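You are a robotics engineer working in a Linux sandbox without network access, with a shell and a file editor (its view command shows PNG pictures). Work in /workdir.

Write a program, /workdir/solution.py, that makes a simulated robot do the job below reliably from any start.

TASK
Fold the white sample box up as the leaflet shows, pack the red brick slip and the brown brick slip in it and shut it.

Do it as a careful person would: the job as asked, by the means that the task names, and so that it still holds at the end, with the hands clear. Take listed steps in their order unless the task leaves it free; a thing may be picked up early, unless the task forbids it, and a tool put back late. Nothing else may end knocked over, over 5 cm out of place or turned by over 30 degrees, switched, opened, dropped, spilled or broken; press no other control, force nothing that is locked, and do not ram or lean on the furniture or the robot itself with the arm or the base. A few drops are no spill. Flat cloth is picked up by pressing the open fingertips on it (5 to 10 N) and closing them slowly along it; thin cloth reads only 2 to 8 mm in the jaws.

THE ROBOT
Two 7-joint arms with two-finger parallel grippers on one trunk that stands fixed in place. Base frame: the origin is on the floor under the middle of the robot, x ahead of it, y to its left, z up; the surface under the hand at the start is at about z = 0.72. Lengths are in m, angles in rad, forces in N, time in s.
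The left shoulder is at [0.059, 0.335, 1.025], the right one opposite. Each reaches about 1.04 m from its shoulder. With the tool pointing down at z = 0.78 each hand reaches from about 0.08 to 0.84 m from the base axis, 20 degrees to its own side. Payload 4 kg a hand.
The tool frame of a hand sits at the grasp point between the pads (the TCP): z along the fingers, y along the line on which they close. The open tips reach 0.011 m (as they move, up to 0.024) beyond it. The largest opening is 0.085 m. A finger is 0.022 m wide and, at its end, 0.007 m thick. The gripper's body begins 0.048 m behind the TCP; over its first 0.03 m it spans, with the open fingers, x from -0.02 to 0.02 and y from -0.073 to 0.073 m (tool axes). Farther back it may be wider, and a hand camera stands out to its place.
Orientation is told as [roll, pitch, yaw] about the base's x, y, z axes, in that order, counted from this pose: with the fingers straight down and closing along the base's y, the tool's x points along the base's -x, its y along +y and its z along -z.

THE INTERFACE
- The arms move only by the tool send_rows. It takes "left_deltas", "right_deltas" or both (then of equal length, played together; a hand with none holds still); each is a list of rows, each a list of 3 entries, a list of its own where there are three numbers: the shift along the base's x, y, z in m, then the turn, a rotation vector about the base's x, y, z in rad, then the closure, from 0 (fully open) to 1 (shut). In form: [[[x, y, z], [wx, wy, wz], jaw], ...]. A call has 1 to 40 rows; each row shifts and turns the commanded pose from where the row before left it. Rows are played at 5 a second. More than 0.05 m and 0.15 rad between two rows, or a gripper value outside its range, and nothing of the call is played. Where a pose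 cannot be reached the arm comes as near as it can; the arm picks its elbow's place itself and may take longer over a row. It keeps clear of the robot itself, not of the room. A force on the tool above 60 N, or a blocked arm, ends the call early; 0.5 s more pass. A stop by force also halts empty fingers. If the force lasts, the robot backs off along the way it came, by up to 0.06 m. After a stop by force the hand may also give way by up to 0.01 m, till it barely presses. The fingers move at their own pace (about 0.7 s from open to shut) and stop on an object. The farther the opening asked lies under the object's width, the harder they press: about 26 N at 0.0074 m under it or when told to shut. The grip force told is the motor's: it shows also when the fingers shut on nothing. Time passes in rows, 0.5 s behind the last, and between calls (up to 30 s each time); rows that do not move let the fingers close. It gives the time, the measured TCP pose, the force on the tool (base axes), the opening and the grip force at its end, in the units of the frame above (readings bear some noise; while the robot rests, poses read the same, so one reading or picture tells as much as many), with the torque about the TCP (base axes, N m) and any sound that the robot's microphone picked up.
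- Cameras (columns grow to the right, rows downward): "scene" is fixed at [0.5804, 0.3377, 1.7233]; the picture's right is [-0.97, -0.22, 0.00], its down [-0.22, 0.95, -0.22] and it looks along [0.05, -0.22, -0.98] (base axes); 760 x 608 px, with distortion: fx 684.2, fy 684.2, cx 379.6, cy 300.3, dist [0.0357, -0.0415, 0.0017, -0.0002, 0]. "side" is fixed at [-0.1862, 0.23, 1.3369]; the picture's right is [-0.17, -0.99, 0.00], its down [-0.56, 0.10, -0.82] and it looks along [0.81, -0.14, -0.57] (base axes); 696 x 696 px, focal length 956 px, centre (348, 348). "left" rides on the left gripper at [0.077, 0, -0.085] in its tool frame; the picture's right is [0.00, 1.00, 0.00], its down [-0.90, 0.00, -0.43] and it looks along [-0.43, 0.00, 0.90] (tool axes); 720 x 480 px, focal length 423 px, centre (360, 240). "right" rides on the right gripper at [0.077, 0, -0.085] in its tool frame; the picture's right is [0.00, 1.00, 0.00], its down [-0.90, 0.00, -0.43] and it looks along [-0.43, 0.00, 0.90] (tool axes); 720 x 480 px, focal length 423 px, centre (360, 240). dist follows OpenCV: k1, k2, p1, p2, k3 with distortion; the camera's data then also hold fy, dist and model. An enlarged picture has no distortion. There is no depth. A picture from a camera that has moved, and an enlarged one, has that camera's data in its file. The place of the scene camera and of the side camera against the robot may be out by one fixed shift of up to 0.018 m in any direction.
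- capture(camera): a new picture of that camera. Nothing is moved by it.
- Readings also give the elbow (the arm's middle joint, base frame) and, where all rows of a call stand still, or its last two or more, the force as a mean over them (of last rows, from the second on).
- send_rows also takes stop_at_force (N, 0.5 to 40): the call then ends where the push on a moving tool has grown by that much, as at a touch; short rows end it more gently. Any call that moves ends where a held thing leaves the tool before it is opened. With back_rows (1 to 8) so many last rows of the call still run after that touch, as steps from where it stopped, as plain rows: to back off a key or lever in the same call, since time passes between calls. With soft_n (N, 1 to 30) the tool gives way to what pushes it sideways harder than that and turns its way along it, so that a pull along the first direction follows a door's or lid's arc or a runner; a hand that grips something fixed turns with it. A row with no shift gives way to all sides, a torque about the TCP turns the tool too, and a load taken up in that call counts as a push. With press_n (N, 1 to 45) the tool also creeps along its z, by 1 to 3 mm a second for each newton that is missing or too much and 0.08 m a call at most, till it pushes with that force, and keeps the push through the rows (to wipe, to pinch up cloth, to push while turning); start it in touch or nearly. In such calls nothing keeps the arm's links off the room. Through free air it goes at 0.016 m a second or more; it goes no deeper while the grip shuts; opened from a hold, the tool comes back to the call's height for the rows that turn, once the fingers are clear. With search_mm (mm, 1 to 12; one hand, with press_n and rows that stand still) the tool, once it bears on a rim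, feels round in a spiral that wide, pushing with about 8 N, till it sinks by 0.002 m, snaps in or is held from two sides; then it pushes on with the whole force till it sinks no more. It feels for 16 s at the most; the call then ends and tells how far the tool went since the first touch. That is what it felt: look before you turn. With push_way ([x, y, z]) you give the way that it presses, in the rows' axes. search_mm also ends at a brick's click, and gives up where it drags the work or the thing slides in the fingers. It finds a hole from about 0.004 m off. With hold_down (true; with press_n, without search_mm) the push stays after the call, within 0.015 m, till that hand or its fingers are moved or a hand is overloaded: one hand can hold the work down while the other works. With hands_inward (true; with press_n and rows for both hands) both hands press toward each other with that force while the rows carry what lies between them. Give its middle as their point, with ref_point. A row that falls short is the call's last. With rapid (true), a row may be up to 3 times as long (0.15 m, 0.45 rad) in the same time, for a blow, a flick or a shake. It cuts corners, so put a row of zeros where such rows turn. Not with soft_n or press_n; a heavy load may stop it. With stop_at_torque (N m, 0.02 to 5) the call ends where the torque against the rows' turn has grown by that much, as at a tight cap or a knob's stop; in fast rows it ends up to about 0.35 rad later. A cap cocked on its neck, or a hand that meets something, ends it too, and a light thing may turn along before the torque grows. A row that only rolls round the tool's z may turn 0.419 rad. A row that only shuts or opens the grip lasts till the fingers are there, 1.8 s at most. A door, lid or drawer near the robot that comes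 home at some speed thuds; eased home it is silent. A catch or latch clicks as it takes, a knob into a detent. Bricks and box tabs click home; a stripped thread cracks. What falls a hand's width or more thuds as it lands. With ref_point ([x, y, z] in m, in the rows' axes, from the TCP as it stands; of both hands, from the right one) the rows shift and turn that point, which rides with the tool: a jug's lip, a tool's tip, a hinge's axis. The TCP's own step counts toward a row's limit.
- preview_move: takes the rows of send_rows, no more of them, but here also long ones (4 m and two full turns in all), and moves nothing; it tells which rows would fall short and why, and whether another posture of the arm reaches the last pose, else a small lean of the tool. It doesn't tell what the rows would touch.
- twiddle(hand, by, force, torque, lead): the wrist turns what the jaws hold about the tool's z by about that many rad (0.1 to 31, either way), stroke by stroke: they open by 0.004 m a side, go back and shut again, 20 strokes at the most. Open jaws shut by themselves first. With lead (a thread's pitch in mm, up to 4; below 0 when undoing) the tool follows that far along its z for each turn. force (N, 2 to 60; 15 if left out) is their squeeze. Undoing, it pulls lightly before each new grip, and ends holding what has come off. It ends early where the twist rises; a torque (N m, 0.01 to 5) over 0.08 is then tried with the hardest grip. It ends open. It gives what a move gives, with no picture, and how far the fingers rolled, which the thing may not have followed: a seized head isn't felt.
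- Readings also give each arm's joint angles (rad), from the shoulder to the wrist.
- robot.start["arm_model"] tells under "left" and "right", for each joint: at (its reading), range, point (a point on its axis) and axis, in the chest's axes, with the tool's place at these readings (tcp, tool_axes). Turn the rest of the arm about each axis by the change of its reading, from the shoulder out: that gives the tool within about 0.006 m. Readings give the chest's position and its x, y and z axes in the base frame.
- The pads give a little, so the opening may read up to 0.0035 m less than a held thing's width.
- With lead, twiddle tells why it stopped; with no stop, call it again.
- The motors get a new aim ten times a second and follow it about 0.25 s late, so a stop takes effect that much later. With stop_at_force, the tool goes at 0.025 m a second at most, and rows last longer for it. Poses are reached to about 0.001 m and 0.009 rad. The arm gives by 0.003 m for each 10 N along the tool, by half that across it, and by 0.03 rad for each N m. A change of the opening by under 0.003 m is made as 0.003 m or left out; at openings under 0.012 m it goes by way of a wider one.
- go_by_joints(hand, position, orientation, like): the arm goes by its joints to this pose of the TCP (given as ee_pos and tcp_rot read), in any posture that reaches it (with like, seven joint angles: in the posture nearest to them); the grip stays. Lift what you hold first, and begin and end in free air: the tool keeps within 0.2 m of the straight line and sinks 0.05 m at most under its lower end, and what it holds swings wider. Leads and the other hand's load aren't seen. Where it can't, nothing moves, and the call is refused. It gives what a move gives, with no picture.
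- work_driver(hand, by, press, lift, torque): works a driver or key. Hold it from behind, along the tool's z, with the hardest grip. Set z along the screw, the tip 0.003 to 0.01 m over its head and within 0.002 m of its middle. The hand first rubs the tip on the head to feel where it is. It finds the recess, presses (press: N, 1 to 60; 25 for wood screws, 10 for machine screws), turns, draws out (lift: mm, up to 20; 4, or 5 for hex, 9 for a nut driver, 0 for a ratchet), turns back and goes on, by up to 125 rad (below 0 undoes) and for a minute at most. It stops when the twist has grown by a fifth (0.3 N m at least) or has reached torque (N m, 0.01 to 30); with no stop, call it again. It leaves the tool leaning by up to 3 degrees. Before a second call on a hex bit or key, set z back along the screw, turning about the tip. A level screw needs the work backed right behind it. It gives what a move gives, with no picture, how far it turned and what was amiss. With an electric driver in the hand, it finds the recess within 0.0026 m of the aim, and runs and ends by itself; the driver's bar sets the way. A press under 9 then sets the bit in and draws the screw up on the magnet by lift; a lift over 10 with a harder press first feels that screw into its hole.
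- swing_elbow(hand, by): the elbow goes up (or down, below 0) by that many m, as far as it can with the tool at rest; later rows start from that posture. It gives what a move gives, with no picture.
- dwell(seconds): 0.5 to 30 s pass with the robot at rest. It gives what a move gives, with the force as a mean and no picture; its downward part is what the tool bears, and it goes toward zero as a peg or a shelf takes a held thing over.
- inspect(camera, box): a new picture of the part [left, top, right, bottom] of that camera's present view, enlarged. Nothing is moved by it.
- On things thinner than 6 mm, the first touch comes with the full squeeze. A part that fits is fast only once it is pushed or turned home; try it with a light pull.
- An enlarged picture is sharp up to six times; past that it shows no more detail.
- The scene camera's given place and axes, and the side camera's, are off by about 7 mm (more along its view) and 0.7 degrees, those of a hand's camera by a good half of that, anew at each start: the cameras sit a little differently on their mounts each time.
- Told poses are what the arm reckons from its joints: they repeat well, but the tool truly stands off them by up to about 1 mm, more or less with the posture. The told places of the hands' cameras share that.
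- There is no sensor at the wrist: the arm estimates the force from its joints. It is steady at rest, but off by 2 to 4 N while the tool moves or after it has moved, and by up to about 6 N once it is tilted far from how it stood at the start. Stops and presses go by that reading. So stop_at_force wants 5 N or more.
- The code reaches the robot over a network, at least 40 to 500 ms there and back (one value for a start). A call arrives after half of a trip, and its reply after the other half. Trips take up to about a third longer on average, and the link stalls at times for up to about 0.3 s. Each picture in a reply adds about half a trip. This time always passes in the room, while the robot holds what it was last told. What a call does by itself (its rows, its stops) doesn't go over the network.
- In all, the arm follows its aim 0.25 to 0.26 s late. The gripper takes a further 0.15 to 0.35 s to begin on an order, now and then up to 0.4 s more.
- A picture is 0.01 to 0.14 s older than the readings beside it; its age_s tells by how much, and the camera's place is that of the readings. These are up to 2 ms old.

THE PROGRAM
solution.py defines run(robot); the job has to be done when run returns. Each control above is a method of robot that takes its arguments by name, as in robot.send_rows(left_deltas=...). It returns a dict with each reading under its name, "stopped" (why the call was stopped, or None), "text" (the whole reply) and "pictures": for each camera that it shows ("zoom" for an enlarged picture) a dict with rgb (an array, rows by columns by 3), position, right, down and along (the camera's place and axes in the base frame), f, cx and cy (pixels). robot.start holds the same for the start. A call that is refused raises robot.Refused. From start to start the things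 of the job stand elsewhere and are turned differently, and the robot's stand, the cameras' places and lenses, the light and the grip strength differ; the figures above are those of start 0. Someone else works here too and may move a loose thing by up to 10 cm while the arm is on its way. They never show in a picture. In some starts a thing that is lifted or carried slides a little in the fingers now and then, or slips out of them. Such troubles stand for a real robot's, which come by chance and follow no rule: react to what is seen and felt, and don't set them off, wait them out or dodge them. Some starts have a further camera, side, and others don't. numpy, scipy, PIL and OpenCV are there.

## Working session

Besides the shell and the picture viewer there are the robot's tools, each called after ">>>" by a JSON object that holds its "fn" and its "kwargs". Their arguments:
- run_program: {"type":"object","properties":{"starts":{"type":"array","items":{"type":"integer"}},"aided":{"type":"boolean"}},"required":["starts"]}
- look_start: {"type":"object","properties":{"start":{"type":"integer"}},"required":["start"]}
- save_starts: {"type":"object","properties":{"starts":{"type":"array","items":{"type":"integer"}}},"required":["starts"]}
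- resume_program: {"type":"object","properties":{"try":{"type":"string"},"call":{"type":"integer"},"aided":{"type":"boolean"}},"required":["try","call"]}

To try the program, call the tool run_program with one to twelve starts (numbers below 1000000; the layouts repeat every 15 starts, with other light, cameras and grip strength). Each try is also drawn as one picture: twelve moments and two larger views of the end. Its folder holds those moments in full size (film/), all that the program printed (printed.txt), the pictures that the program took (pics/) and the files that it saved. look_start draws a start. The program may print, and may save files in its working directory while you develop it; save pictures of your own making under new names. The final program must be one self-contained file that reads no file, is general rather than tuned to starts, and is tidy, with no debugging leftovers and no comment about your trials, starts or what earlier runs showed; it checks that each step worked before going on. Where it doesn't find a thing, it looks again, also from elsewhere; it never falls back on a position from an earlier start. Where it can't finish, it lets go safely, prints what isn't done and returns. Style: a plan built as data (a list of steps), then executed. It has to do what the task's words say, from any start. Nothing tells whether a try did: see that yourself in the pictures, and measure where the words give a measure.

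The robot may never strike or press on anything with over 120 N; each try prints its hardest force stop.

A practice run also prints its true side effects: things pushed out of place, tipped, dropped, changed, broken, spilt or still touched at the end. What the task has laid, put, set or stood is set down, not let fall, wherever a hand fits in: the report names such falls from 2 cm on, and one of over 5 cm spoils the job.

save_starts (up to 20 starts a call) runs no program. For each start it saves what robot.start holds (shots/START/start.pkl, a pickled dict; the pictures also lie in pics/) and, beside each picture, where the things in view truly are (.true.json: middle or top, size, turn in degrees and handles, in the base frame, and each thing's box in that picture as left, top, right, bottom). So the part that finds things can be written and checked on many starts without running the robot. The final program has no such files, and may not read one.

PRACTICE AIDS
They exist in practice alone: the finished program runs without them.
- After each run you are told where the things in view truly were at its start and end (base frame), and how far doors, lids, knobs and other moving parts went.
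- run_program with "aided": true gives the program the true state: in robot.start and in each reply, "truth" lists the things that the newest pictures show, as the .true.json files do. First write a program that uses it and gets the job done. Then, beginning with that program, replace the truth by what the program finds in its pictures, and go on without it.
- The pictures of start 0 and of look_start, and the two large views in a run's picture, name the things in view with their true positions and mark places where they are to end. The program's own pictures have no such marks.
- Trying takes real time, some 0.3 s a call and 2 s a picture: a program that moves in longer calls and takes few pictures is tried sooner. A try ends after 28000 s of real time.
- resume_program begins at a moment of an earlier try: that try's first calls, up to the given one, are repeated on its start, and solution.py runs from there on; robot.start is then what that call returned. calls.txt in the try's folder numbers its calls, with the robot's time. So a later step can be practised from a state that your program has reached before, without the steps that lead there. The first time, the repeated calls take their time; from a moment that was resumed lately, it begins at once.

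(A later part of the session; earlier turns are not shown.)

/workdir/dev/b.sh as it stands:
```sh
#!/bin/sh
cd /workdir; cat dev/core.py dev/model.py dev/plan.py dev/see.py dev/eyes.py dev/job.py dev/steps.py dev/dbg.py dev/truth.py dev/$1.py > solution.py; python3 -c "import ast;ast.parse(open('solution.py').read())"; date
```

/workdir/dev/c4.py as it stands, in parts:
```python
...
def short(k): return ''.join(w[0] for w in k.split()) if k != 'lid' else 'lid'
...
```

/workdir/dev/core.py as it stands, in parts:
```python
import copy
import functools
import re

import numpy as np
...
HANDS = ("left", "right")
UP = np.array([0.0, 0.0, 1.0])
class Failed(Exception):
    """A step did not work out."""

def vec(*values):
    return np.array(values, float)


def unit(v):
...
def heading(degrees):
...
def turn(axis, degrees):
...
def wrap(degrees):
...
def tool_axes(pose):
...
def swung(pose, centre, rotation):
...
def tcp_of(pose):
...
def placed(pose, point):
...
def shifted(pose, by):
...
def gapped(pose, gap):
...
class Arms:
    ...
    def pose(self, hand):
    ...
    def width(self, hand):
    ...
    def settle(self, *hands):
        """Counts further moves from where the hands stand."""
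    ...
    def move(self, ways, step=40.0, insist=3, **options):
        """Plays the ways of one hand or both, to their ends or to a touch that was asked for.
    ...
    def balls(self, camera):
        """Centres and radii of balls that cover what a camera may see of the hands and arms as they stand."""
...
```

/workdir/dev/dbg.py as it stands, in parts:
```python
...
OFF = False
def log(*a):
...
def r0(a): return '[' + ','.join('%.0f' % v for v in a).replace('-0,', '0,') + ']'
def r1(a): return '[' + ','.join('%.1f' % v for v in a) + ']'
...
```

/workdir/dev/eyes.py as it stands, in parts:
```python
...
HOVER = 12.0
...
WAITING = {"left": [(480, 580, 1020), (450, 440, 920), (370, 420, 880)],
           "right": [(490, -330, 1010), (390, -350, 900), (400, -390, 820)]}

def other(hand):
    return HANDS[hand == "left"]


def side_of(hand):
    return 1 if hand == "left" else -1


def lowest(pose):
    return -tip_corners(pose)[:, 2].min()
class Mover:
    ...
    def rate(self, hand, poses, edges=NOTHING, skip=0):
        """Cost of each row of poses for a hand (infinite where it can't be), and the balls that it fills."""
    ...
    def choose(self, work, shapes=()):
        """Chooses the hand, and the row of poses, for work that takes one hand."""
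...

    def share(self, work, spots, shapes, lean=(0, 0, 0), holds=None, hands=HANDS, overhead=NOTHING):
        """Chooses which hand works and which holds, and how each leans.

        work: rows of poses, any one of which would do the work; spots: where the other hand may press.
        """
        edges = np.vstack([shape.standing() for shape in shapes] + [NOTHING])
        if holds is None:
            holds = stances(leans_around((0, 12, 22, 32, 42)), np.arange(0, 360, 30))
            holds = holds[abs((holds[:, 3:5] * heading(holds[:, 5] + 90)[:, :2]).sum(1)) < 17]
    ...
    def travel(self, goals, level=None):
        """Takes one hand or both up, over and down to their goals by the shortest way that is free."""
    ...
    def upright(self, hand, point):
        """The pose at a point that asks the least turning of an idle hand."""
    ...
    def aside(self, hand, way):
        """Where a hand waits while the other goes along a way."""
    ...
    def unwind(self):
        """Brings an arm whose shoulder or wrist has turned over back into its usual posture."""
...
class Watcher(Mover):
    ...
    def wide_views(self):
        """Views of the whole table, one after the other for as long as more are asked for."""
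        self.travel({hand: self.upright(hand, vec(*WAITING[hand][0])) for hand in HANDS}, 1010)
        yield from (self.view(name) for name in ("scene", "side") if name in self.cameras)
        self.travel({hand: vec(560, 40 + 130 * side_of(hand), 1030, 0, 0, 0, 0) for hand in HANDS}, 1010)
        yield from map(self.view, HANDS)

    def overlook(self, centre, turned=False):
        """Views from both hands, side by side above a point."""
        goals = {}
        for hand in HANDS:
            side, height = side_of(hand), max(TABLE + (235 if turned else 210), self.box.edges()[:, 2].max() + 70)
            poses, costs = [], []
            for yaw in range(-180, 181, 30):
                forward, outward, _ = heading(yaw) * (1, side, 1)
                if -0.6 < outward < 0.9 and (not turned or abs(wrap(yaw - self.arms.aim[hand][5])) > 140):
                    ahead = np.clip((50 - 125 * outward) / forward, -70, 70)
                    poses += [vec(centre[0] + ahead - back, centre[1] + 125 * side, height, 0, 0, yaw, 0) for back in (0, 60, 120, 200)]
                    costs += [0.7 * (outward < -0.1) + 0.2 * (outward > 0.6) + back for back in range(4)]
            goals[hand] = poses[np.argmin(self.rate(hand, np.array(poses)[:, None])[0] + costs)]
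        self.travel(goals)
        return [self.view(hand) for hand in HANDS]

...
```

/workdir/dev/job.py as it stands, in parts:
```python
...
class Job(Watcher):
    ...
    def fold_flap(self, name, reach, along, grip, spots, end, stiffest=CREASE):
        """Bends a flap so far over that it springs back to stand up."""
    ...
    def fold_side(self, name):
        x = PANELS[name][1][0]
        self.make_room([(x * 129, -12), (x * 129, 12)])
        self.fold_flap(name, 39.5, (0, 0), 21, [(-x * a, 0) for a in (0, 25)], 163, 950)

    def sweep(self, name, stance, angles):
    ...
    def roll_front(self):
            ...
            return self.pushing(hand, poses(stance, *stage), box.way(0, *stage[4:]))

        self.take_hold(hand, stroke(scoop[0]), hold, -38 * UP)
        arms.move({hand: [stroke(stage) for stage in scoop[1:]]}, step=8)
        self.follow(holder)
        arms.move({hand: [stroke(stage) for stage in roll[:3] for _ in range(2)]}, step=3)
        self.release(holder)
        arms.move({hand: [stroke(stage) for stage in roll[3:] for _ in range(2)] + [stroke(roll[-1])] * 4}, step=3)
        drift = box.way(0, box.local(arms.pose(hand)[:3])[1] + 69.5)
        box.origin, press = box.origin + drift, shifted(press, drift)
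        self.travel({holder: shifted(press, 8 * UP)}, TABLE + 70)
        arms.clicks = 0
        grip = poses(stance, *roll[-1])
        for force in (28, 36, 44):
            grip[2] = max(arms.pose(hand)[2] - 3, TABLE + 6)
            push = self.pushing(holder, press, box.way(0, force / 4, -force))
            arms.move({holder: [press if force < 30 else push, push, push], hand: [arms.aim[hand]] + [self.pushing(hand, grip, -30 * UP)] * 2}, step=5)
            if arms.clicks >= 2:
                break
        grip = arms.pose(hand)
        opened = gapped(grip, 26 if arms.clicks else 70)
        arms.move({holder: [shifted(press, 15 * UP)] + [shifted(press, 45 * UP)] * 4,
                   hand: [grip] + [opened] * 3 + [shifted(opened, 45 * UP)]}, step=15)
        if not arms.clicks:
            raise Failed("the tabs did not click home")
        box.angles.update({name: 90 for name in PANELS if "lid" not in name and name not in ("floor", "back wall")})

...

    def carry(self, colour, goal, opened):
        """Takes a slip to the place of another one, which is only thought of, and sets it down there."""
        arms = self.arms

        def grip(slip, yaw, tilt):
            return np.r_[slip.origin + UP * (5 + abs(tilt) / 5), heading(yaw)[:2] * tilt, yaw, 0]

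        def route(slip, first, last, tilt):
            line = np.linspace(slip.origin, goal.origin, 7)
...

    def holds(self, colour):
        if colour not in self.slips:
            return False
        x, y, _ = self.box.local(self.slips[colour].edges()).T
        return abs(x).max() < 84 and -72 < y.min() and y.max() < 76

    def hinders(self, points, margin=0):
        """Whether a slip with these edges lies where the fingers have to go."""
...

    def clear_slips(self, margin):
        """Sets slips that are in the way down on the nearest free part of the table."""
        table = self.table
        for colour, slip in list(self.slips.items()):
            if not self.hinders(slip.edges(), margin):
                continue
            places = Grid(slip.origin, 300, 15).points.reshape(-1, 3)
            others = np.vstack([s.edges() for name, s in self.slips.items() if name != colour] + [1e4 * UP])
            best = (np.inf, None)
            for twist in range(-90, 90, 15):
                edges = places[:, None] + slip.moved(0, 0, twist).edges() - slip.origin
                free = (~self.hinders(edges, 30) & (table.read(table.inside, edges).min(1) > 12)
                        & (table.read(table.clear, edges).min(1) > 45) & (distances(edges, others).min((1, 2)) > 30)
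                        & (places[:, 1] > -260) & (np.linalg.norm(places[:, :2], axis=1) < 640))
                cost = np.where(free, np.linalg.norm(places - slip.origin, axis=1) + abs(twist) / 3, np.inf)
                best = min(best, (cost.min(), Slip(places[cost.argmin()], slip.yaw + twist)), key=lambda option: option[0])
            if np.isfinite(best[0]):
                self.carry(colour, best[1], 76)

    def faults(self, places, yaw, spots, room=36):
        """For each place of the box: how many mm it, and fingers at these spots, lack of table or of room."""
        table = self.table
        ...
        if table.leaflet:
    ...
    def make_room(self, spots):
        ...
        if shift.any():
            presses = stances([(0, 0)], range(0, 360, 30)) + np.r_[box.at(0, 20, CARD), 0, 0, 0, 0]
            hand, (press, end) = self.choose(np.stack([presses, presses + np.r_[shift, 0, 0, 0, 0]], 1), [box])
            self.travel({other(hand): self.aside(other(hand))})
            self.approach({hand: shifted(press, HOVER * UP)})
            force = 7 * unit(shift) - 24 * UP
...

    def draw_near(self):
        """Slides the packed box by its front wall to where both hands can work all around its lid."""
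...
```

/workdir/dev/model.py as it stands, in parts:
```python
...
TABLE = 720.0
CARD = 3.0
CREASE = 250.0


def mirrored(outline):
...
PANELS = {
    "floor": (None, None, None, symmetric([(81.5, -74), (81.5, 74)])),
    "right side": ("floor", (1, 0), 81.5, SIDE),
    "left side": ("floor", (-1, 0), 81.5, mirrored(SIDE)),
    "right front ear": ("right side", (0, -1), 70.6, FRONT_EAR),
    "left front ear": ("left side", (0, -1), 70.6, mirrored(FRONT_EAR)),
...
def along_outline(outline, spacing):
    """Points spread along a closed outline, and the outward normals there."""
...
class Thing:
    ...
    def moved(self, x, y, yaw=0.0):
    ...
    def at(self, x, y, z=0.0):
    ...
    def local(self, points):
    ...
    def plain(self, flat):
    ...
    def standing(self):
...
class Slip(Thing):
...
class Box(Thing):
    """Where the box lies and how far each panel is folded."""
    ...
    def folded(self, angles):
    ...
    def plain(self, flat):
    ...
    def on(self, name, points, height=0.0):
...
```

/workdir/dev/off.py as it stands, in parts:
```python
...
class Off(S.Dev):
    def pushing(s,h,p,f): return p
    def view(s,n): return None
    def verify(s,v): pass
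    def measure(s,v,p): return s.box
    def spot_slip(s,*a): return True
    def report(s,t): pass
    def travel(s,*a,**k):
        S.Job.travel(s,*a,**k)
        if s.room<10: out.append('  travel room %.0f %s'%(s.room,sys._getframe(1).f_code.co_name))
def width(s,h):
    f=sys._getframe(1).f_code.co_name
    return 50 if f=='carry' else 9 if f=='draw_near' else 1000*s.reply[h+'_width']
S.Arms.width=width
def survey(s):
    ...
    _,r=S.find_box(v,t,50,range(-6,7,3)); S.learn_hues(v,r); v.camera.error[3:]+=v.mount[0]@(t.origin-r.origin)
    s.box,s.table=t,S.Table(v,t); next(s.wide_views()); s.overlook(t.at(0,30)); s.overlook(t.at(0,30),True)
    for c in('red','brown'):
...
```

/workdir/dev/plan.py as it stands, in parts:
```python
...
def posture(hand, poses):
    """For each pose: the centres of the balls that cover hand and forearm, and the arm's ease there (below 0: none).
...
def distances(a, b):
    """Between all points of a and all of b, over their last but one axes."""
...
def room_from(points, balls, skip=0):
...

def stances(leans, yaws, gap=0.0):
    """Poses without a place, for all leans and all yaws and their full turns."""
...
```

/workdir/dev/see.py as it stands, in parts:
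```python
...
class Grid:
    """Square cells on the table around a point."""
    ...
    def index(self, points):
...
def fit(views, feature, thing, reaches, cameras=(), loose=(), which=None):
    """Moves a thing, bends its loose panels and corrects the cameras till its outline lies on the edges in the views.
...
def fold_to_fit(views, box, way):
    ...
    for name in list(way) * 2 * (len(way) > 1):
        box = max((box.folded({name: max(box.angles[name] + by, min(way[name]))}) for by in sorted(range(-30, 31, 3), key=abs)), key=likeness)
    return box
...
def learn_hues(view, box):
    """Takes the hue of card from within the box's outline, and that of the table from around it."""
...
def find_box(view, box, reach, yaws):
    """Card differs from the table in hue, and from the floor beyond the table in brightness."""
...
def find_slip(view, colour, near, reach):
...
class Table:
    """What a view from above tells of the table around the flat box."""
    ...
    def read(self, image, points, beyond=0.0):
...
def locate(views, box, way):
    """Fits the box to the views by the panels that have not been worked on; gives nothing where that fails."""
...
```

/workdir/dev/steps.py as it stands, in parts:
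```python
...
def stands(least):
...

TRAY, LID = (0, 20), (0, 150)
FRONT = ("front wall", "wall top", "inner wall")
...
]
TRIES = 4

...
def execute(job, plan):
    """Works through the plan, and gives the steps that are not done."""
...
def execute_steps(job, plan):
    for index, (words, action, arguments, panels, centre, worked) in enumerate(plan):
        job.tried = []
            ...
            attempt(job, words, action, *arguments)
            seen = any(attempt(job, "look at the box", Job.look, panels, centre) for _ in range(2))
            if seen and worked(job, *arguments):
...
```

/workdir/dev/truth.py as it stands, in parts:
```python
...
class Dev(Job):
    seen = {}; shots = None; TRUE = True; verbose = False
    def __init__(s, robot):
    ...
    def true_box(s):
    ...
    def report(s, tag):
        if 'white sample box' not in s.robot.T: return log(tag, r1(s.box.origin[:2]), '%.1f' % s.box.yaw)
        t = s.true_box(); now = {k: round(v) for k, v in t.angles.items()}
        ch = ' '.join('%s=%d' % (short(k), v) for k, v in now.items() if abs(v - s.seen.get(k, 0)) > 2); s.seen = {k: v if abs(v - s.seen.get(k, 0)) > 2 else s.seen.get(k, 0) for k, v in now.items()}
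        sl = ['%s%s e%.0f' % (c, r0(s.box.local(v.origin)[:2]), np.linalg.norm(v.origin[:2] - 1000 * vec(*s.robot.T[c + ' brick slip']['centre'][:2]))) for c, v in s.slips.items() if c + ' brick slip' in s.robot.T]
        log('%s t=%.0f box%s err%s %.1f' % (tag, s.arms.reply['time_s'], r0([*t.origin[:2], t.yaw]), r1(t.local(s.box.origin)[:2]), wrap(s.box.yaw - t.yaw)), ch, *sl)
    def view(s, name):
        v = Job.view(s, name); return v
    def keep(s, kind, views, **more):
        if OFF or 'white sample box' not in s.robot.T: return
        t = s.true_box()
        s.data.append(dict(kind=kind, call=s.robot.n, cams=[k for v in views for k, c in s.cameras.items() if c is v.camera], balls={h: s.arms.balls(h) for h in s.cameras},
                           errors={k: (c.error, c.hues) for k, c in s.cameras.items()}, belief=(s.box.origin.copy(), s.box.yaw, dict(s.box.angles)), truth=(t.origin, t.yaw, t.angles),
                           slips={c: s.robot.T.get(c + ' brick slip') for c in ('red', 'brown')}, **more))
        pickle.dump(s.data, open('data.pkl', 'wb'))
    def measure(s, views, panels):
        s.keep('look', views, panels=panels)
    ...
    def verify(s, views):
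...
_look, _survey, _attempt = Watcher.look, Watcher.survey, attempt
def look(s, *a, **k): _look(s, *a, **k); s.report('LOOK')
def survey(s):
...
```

```bash
cd /workdir; python3 - <<'E'
e=open('dev/eyes.py').read()
old=e[e.index("    def overlook(self"):]
new='''    def overlook(self, points, height=210.0, turned=False):
        """Views of these points from both hands, side by side above them."""
        goals, (x, y, _) = {}, points.mean(0)
        height = max(TABLE + height, self.box.edges()[:, 2].max() + 50)
        for hand in HANDS:
            side, now = side_of(hand), self.arms.aim[hand][5]
            yaws = [yaw for yaw in range(-180, 181, 30) if side * heading(yaw)[1] > -0.6 and not (turned and abs(wrap(yaw - now)) < 130)]
            poses = vec(*[(x + ahead, y + 125 * side, height + more, 0, 0, yaw, 0)
                          for ahead in range(-270, 121, 30) for more in (0, 90) for yaw in yaws])
            cost = self.rate(hand, poses[:, None])[0] + (poses[:, 2] - height) / 20 - 8 * in_sight(poses, points)
            if not np.isfinite(cost).any():
                raise Failed("the hands cannot get above the box")
            goals[hand] = poses[cost.argmin()]
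        self.travel(goals)
        return [self.view(hand) for hand in HANDS]

    def survey(self):
        """Finds the flat box, the table and the slips, and learns from far and near views how the cameras sit."""
        for camera in self.cameras.values():
            camera.error = np.zeros(6)
        for wide in self.wide_views():
            score, rough = find_box(wide, Box(vec(550, 50, TABLE), 0), 350, range(-180, 180, 6))
            if score > 0.3:
                break
        else:
            raise Failed("the flat box is nowhere to be seen")
        learn_hues(wide, rough)
        self.box, self.table = rough, Table(wide, rough)
        rim = np.vstack([rough.on(name, along_outline(PANELS[name][3], 14)[0]) for name in PANELS if name not in ("floor", "lid")])
        views = self.overlook(rim, 235)
        _, box = max((find_box(view, rough, 130, range(-30, 31, 6)) for view in views), key=lambda found: found[0])
        for view in views:
            learn_hues(view, box)
        wide.camera.error[3:] += wide.mount[0] @ (box.origin - rough.origin)
        views += self.overlook(rim, 190, turned=True)
        box, *_ = fit(views + [wide], faces, box, (14, 8), {view.camera: None for view in views + [wide]})
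        views += self.overlook(rim, 60)
        box, good, bad = fit(views + [wide], faces, box, (12, 6, 4, 3), {view.camera: None for view in views + [wide]})
        if good < 2.5 * bad or np.linalg.norm(wide.camera.error[3:]) > 55:
            raise Failed("the views of the box do not agree")
        self.box, self.table = box, Table(wide, box)
        for colour in SLIPS:
            self.spot_slip(colour, [wide], vec(500, 0), 380)

    def spot_slip(self, colour, views, near, reach):
        """Looks for a slip around a point; tells whether it was seen."""
        score, slip = max((find_slip(view, colour, np.r_[near[:2], TABLE], reach) for view in views), key=lambda found: found[0])
        if score > 0.5:
            slip.origin[2] = TABLE + CARD * self.box.plain(self.box.local(slip.origin)[:2])
            self.slips[colour] = slip
        return score > 0.5

    def seek_slip(self, colour):
        if colour not in self.slips and not any(self.spot_slip(colour, [view], vec(500, 0), 380) for view in self.wide_views()):
            raise Failed(f"the {colour} slip is nowhere to be seen")

    def look(self, way):
        """Measures where the box lies, how far the panels of a way have been folded, and where the slips lie."""
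        self.unwind()
        wide_views = self.wide_views()
        while True:
            shapes = [self.box.folded({name: angles[end] for name, angles in way.items()}) for end in (0, -1)]
            points = [shape.on(name, along_outline(PANELS[name][3], 14)[0]) for shape in shapes for name in way]
            views = self.overlook(np.vstack(points + [self.box.edges()[::8]]))
            box = locate(views, self.box, way)
            if box:
                break
            for wide in wide_views:
                score, box = find_box(wide, self.box, 170, range(-48, 49, 6))
                if score > 0.3:
                    self.box = box
                    break
            else:
                raise Failed("the box is nowhere to be seen")
        self.box = measure(views, box, way)
        for colour in SLIPS:
            self.spot_slip(colour, views, self.slips.get(colour, self.box).origin, 130)

    def approach(self, goals, way=None):
        """Takes the hands to their goals, and makes sure on the way that the box still lies where it was seen."""
        above = {hand: shifted(pose, UP * max(TABLE + 95 - pose[2], 0)) for hand, pose in goals.items()}
        self.travel({hand: above[hand] if hand in above else self.aside(hand, way) for hand in HANDS})
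        box, good, bad = fit([self.view(hand) for hand in goals], faces, self.box, (8, 4))
        if bad > max(good, 30) or (good > 30 and np.linalg.norm(box.origin - self.box.origin) > 5):
            raise Failed("the box no longer lies where it was seen")
        self.arms.move({hand: [pose] for hand, pose in goals.items()})
'''
e=e.replace(old,new)
e=e.replace('''def other(hand):
    return HANDS[hand == "left"]


def side_of(hand):
    return 1 if hand == "left" else -1


''','')
e=e.replace('''        self.travel({hand: self.upright(hand, vec(*WAITING[hand][0])) for hand in HANDS}, 1010)
        yield from (self.view(name) for name in ("scene", "side") if name in self.cameras)
''','''        for name in ("scene", "side", "scene"):
            if name in self.cameras:
                self.travel({hand: self.upright(hand, vec(*WAITING[hand][0])) for hand in HANDS}, 1010)
                yield self.view(name)
''')
open('dev/eyes.py','w').write(e)
c=open('dev/core.py').read()
c=c.replace('''def vec(*values):''','''def other(hand):
    return HANDS[hand == "left"]


def side_of(hand):
    return 1 if hand == "left" else -1


def vec(*values):''')
open('dev/core.py','w').write(c)
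p=open('dev/plan.py').read()
p=p.replace('''def stances(leans''','''def in_sight(poses, points):
    """For each pose: the share of the points that the hand's camera has in its picture, clear of the fingers."""
    x, y, z = np.moveaxis((points - tcp_of(poses)[:, None]) @ tool_axes(poses) - (77, 0, -85), -1, 0)
    right, down = abs(y / (0.9 * z - 0.43 * x)), (-0.9 * x - 0.43 * z) / (0.9 * z - 0.43 * x)
    return ((right < 0.8) & (-0.53 < down) & (down < np.where(right > 0.22, 0.25, 0.04))).mean(1)


def stances(leans''')
open('dev/plan.py','w').write(p)
m=open('dev/model.py').read()
m=m.replace("CREASE = 250.0\n",'CREASE = 250.0\nSLIPS = ("red", "brown")\n'); open('dev/model.py','w').write(m)
s=open('dev/see.py').read()
s=s.replace("max(box.angles[name] + by, min(way[name]))","np.clip(box.angles[name] + by, min(way[name]), max(way[name]))")
open('dev/see.py','w').write(s)

j=open('dev/job.py').read()
old=j[j.index("    def carry(self"):j.index("    def holds(self")]
new='''    def slide(self, point, shift, force):
        """Presses a finger on a thing and draws it along the table."""
        presses = stances([(0, 0)], range(0, 360, 30)) + np.r_[point, 0, 0, 0, 0]
        hand, (press, end) = self.choose(np.stack([presses, presses + np.r_[shift, 0, 0, 0, 0]], 1), [self.box])
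        self.approach({hand: shifted(press, HOVER * UP)}, [press, end])
        push = self.pushing(hand, end, force * (0.3 * unit(shift) - UP))
        self.arms.move({hand: [press, self.pushing(hand, press, -force * UP), push, push, end, shifted(end, HOVER * UP)]}, step=6)

    def around(self, colour):
        """Points of all that stands up beside a slip."""
        return np.vstack([self.box.standing()] + [slip.edges() for name, slip in self.slips.items() if name != colour])

    def ways_to_carry(self, colour, goal):
        """Rows of poses that take a slip to a goal, low over the table, by grips that have room for the fingers."""
        slip, around = self.slips[colour], self.around(colour)
        line = np.linspace(slip.origin, goal.origin, 13)
        near = distances(around[:, :2], line[:, :2]) < 56 + np.linalg.norm(line[1] - line[0])
        line[:, 2] = np.where(near, around[:, 2:], TABLE + CARD).max(0, initial=TABLE + CARD) + 5
        walls = np.vstack([around - UP * down for down in (0, 12, 24)])
        ways = []
        for first, last, tilt, along in itertools.product(*(stances([(0, 0)], (s.yaw, s.yaw + 180))[:, 5] for s in (slip, goal)),
                                                          (0, -8, 8, -16, 16, -24, 24), (0, -18, 18)):
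            yaws = np.r_[first, np.linspace(first, last, 13), last]
            points = np.vstack([slip.origin, line, goal.origin]) + heading(yaws) * along + UP * abs(tilt) / 5
            way = np.c_[points, heading(yaws)[:, :2] * tilt, yaws, 0 * yaws]
            way[0] = gapped(shifted(way[0], 3.5 * UP), 66)
            if abs(last - first) < 200 and room_from(walls, posture("left", way[0])[0]) > -3:
                ways.append((abs(along), way))
        return np.array([way for along, way in ways if along == min(along for along, _ in ways)])

    def free_places(self, colour, reach, twist=0):
        """Places around a slip, its edges at each, and how far they are from other things; none off the free table."""
        table, slip = self.table, self.slips[colour]
        places = Grid(slip.origin, reach, reach / 20).points.reshape(-1, 3)
        edges = places[:, None] + slip.moved(0, 0, twist).edges() - slip.origin
        free = ((table.read(table.inside, edges).min(1) > 12) & (table.read(table.clear, edges).min(1) > 45)
                & (places[:, 1] > -260) & (np.linalg.norm(places[:, :2], axis=1) < 680))
        around = np.vstack([self.around(colour), 1e4 * UP])[:, :2]
        return places[free], edges[free], distances(edges[free][..., :2], around).min((1, 2), initial=999)

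    def draw_clear(self, colour):
        """Slides a slip away from what leaves the fingers no room."""
        slip = self.slips[colour]
        places, _, room = self.free_places(colour, 50)
        if not len(places) or self.holds(colour):
            raise Failed(f"there is no room to take hold of the {colour} slip")
        shift = (places[np.argmax(np.minimum(room, 45) - np.linalg.norm(places - slip.origin, axis=1) / 4)] - slip.origin) * (1, 1, 0)
        self.slide(slip.at(0, 0, Slip.HEIGHT), shift, 14)
        self.slips[colour] = slip.moved(*shift[:2])

    def carry(self, colour, goal, opened):
        """Takes a slip to the place of another one, which is only thought of, and sets it down there."""
        arms = self.arms
        for _ in range(5):
            self.seek_slip(colour)
            slip, ways = self.slips[colour], self.ways_to_carry(colour, goal)
            if not len(ways):
                self.draw_clear(colour)
                continue
            hand, way = self.choose(ways)
            self.travel({hand: shifted(way[0], 90 * UP), other(hand): self.aside(other(hand), way)})
            view = self.view(hand)
            for name in list(self.slips):
                if not self.spot_slip(name, [view], self.slips[name].origin, 60) and name == colour:
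                    del self.slips[colour]
            seen = self.slips.get(colour)
            if seen and np.linalg.norm(seen.origin - slip.origin) < 10 and abs(wrap(2 * (seen.yaw - slip.yaw))) < 16:
                break
        else:
            raise Failed(f"the {colour} slip does not lie where it was seen")
        pick, *over, put = way
        pick = swung(shifted(pick, seen.origin - slip.origin), seen.origin, turn(UP, wrap(2 * (seen.yaw - slip.yaw)) / 2))
        del self.slips[colour]
        arms.move({hand: [shifted(pick, 30 * UP)]})
        arms.move({hand: [pick, pick]}, step=10)
        arms.move({hand: [gapped(shifted(pick, -3 * UP), 0)] * 2}, insist=0)
        if abs(arms.width(hand) - Slip.WIDTH) > 4:
            raise Failed(f"the jaws missed the {colour} slip")
        arms.move({hand: [placed(arms.aim[hand], (*pick[:2], over[0][2]))] + over}, step=25, insist=0)
        if abs(arms.width(hand) - Slip.WIDTH) > 4:
            raise Failed(f"the {colour} slip has left the jaws")
        arms.move({hand: [shifted(put, 12 * UP)]}, step=12, insist=0)
        arms.move({hand: [shifted(put, -4 * UP)]}, step=3, stop_at_force=6)
        arms.settle(hand)
        free = gapped(shifted(arms.aim[hand], 4 * UP), opened)
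        arms.move({hand: [free] * 3 + [shifted(free, 50 * UP)]}, step=15)
        return hand

    def pack(self, colour):
        """Lays a slip in the box; the first one is pushed to the side, to leave the fingers room for the second."""
        box, arms = self.box, self.arms
        self.seek_slip(colour)
        beside = [box.local(slip.origin)[0] for name, slip in self.slips.items() if name != colour and self.holds(name)]
        x = -30 * np.sign(beside[0]) if beside else -30
        hand = self.carry(colour, Slip(box.at(x, 5, CARD), box.yaw + 90), 56)
        if not beside:
            wedge = np.r_[box.at(-x, 5, 10), 0, 0, arms.aim[hand][5], 14]
            arms.move({hand: [shifted(wedge, 45 * UP), shifted(wedge, 35 * UP), wedge]
                       + [gapped(wedge, gap) for gap in (30, 40, 48, 54, 59, 59, 50)] + [shifted(gapped(wedge, 50), 45 * UP)]}, step=15)

'''
j=j.replace(old,new)
old=j[j.index("    def clear_slips(self"):j.index("    def faults(self")]
new='''    def clear_slips(self, margin):
        """Sets slips that are in the way down on the nearest free part of the table."""
        for colour in SLIPS:
            self.seek_slip(colour)
            slip, options = self.slips[colour], []
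            for twist in range(-90, 90, 15) if self.hinders(slip.edges(), margin) else ():
                places, edges, room = self.free_places(colour, 300, twist)
                options += [(np.linalg.norm(place - slip.origin) + abs(twist) / 3, Slip(place, slip.yaw + twist))
                            for place in places[(room > 36) & ~self.hinders(edges, 30)]]
            if options:
                _, goal = min(options, key=lambda option: option[0])
                self.carry(colour, goal, 66)
                self.slips[colour] = goal

'''
j=j.replace(old,new)
old=j[j.index("            presses = stances([(0, 0)], range(0, 360, 30)) + np.r_[box.at(0, 20, CARD)"):j.index("    def draw_near")]
new='''            self.slide(box.at(0, 20, CARD), shift, 24)
            self.box = box.moved(*shift[:2])
            self.look({})

'''
j=j.replace(old,new)
j=j.replace('''        self.travel({other(hand): self.aside(other(hand))})
        self.approach({hand: shifted(grip, 30 * UP)})''','''        self.approach({hand: shifted(grip, 30 * UP)}, [grip, end])''')
j=j.replace('''        drift = box.way(0, box.local''','''        for _ in range(4):
            if arms.width(hand) > 11:
                arms.move({hand: [arms.aim[hand]] * 5})
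        drift = box.way(0, box.local''')
j=j.replace('''        box.angles.update({name: 90 for name in PANELS if "lid" not in name and name not in ("floor", "back wall")})''','''        box.angles.update({"left side": 88, "right side": 88, "left front ear": 90, "right front ear": 90,
                           "front wall": 89, "wall top": 80, "inner wall": 99})''')
j=j.replace('''        self.fold_flap(name, 39.5, (0, 0), 21, [(-x * a, 0) for a in (0, 25)], 163, 950)
''','''        self.fold_flap(name, 39.5, (0, 0), 21, [(-x * a, 0) for a in (0, 25)], 163, 950)
''')
open('dev/job.py','w').write(j)
c=open('dev/core.py').read().replace("import functools\n","import functools\nimport itertools\n"); open('dev/core.py','w').write(c)

t=open('dev/steps.py').read()
old=t[t.index("TRAY, LID ="):t.index("TRIES = 4")]
new='''def side_way(name):
    """A side that is bent far over presses its ears outward."""
    return {name: (0, 50, 110), **{name.replace("side", ear): (0, -15, -60) for ear in ("front ear", "back ear")}}


FRONT_WAY = {"front wall": (0, 0, 21, 51, 91), "wall top": (0, 6, 6, 33, 82), "inner wall": (0, 75, 75, 75, 100)}
LID_WAY = {"back wall": (0, 15, 50, 90, 92), "lid": (0, 0, 20, 50, 92)}

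# What is done, how, to what; the angles that panels take on their way; how to tell that it worked.
PLAN = [
    *[(f"fold the {name} up", Job.fold_side, (name,), side_way(name), stands(66)) for name in ("left side", "right side")],
    *[(f"fold the {name} in", Job.fold_ear, (name,), {name: (-80, 130)}, stands(66))
      for name in ("right back ear", "right front ear", "left front ear", "left back ear")],
    ("crease the front", Job.raise_front, (), FRONT_WAY, front_raised),
    ("roll the front over the ears and lock it", Job.roll_front, (), FRONT_WAY, front_locked),
    *[(f"pack the {colour} slip", Job.pack, (colour,), {}, Job.holds) for colour in SLIPS],
    ("bring the lid within reach", Job.draw_near, (), {}, within_reach),
    *[(f"fold the {name} up", Job.fold_lid_flap, (name,), {name: (0, 130)}, stands(least))
      for name, least in (("right lid wing", 76), ("left lid wing", 76), ("lid flap", 48))],
    ("crease the back wall", Job.crease_back, (), LID_WAY, lambda job: job.box.angles["back wall"] >= 5),
    ("shut the lid", Job.shut_lid, (), LID_WAY, lid_shut),
]
'''
t=t.replace(old,new).replace("(words, action, arguments, panels, centre, worked)","(words, action, arguments, way, worked)").replace("Job.look, panels, centre)","Job.look, way)")
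open('dev/steps.py','w').write(t)
e=open('dev/eyes.py').read()
e=e.replace('''for shape in shapes for name in way]
''','''for shape in shapes for name in way or ["floor"]]
''')
open('dev/eyes.py','w').write(e)

t=open('dev/truth.py').read()
old=t[t.index("    def view(s, name):"):t.index("    def share(s")]
new='''    def view(s, name):
        v = Job.view(s, name)
        if not OFF:
            t = s.true_box() if 'white sample box' in s.robot.T else None
            s.data.append(dict(call=s.robot.n, cam=name, by=[sys._getframe(i).f_code.co_name for i in (1, 2, 3, 4)], balls=s.arms.balls(name), errors={k: (c.error.copy(), c.hues) for k, c in s.cameras.items()},
                               belief=s.box and (s.box.origin.copy(), s.box.yaw, dict(s.box.angles)), truth=t and (t.origin, t.yaw, t.angles), way=s.way,
                               slips={c: s.robot.T.get(c + ' brick slip') for c in SLIPS}))
            pickle.dump(s.data, open('data.pkl', 'wb'))
        return v
'''
t=t.replace(old,new).replace("seen = {};","seen = {}; way = None;")
t=t.replace("def look(s, *a, **k): _look(s, *a, **k); s.report('LOOK')","def look(s, way): s.way = way; _look(s, way); s.report('LOOK')")
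t=t.replace('''return log(tag, r1(s.box.origin[:2]), '%.1f' % s.box.yaw)''','''
            ch = ' '.join('%s=%d' % (short(k), v) for k, v in s.box.angles.items() if abs(v - s.seen.get(k, 0)) > 3); s.seen = dict(s.box.angles)
            return log('%s t=%.0f box%s' % (tag, s.arms.reply['time_s'], r0([*s.box.origin[:2], s.box.yaw])), ch, *['%s%s' % (c, r0([*s.box.local(v.origin)[:2], wrap(v.yaw - s.box.yaw)])) for c, v in s.slips.items()])''')
t=t.replace('''' '.join('%s=%d' % (short(k), v) for k, v in now.items() if abs(v - s.seen.get(k, 0)) > 2)''','''' '.join('%s=%d%+d' % (short(k), v, round(s.box.angles[k] - v)) for k, v in now.items() if abs(v - s.seen.get(k, 0)) > 2 or abs(s.box.angles[k] - v) > 6)''')
t+='''_print = print
def print(*a, **k):
    if not k and not OFF: _print('!!', *a, file=open('log.txt', 'a'))
    _print(*a, **k)
'''
open('dev/truth.py','w').write(t)
E
cat > dev/e1.py <<'E'
def run(robot):
    J = Dev(robot); execute(J, [])
    b = J.box
    for h in (150, 95):
        for lean in (20, -20):
            J.travel({hand: np.r_[b.at(0, 20, h) + (lean, 130 * side_of(hand), 0), lean * 0.5, abs(lean) * side_of(hand), 60 * side_of(hand) + lean * 2, 0] for hand in HANDS})
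            for hand in HANDS:
                v = J.view(hand); t = J.true_box(); f, g, bad = fit([v], faces, t, (8, 4, 3)); log(hand, r1((f.origin - t.origin)[:2]), '%.1f' % (f.yaw - t.yaw), g, bad)
E
python3 - <<'E'
o=open('/workdir/dev/off.py').read()
o=o.replace('''    def verify(s,v): pass
    def measure(s,v,p): return s.box
''','''    def unwind(s): pass
''').replace("def width(s,h):","S.fit=lambda v,f,b,*a,**k:(b,100,0); S.locate=lambda v,b,w:b; S.measure=lambda v,b,w:b\ndef width(s,h):")
o=o.replace("s.overlook(t.at(0,30)); s.overlook(t.at(0,30),True)","rim=t.edges(); s.overlook(rim,235); s.overlook(rim,190,True); s.overlook(rim,60)")
o=o.replace("    def spot_slip(s,*a): return True\n","""    def spot_slip(s,*a): return True
    def carry(s,c,g,o):
        h=S.Job.carry(s,c,g,o); s.slips[c]=g.moved(*(s.box.way(-25,0)[:2]*(o==56 and c=='red'))); return h
""").replace("9 if f=='draw_near'","9 if f in('draw_near','roll_front')")
open('/workdir/dev/off.py','w').write(o)
E
dev/b.sh e1; OMP_NUM_THREADS=1 python3 dev/off.py "(4,)" v | cut -c1-150
```

```text
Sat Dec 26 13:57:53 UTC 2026
4 cpu 10 robot 390 end [564,106,-53]
== find the things (call 0)
  leaf [165,206] 4 left 153
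== fold the left side up (call 4)
  choose carry right [370,-39,724,0,0,-52] [565,-234,720,0,0,23]
  share left [-140,0,2] [4,4,127] hold [25,0,10] [16,-28,-30] room 38
== fold the right side up (call 21)
  share right [140,0,2] [-16,-13,-53] hold [-25,0,8] [0,22,120] room 35
== fold the right back ear in (call 30)
  share left [118,65,11] [8,16,-53] hold [-25,-20,4] [-10,-6,-60] room 36
== fold the right front ear in (call 37)
  share right [112,-73,11] [-13,-10,-53] hold [-25,20,6] [-6,10,-30] room 46
== fold the left front ear in (call 44)
  share left [-118,-65,11] [-13,-10,-53] hold [25,20,8] [11,-19,-30] room 35
== fold the left back ear in (call 51)
  share left [-112,73,11] [13,10,-53] hold [25,-20,5] [0,-12,-90] room 44
== crease the front (call 58)
  share right [0,-167,0] [-1,-1,37] hold [0,58,5] [6,10,0] room 36
== roll the front over the ears and lock it (call 70)
  share right [30,-71,17] [11,-14,-53] hold [-60,-69,46] [-4,15,-113] room 35
  share right [30,-71,17] [11,-14,-53] hold [-15,45,4] [10,6,-60] room 40
== pack the red slip (call 81)
  choose carry right [565,-234,724,0,0,23] [535,83,723,0,0,37]
== pack the brown slip (call 91)
  choose carry left [505,-145,724,0,0,-18] [571,35,723,0,0,37]
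== bring the lid within reach (call 100)
  choose draw_near left [493,14,746,0,0,-53] [363,-46,746,0,0,-53]
== fold the right lid wing up (call 105)
  share right [126,190,2] [-11,-10,-53] hold [-25,190,5] [0,12,30] room 13
== fold the left lid wing up (call 114)
  share left [-126,190,2] [9,8,127] hold [25,170,8] [0,-22,-60] room 36
== fold the lid flap up (call 123)
  share left [0,300,2] [1,1,37] hold [0,135,5] [-10,-6,-90] room 37
== crease the back wall (call 132)
  share left [-20,251,9] [-7,5,-53] hold [30,-7,28] [0,-22,-60] room 35
== shut the lid (call 140)
  share left [-20,258,16] [1,1,37] hold [45,-74,47] [6,-25,-143] room 48
```

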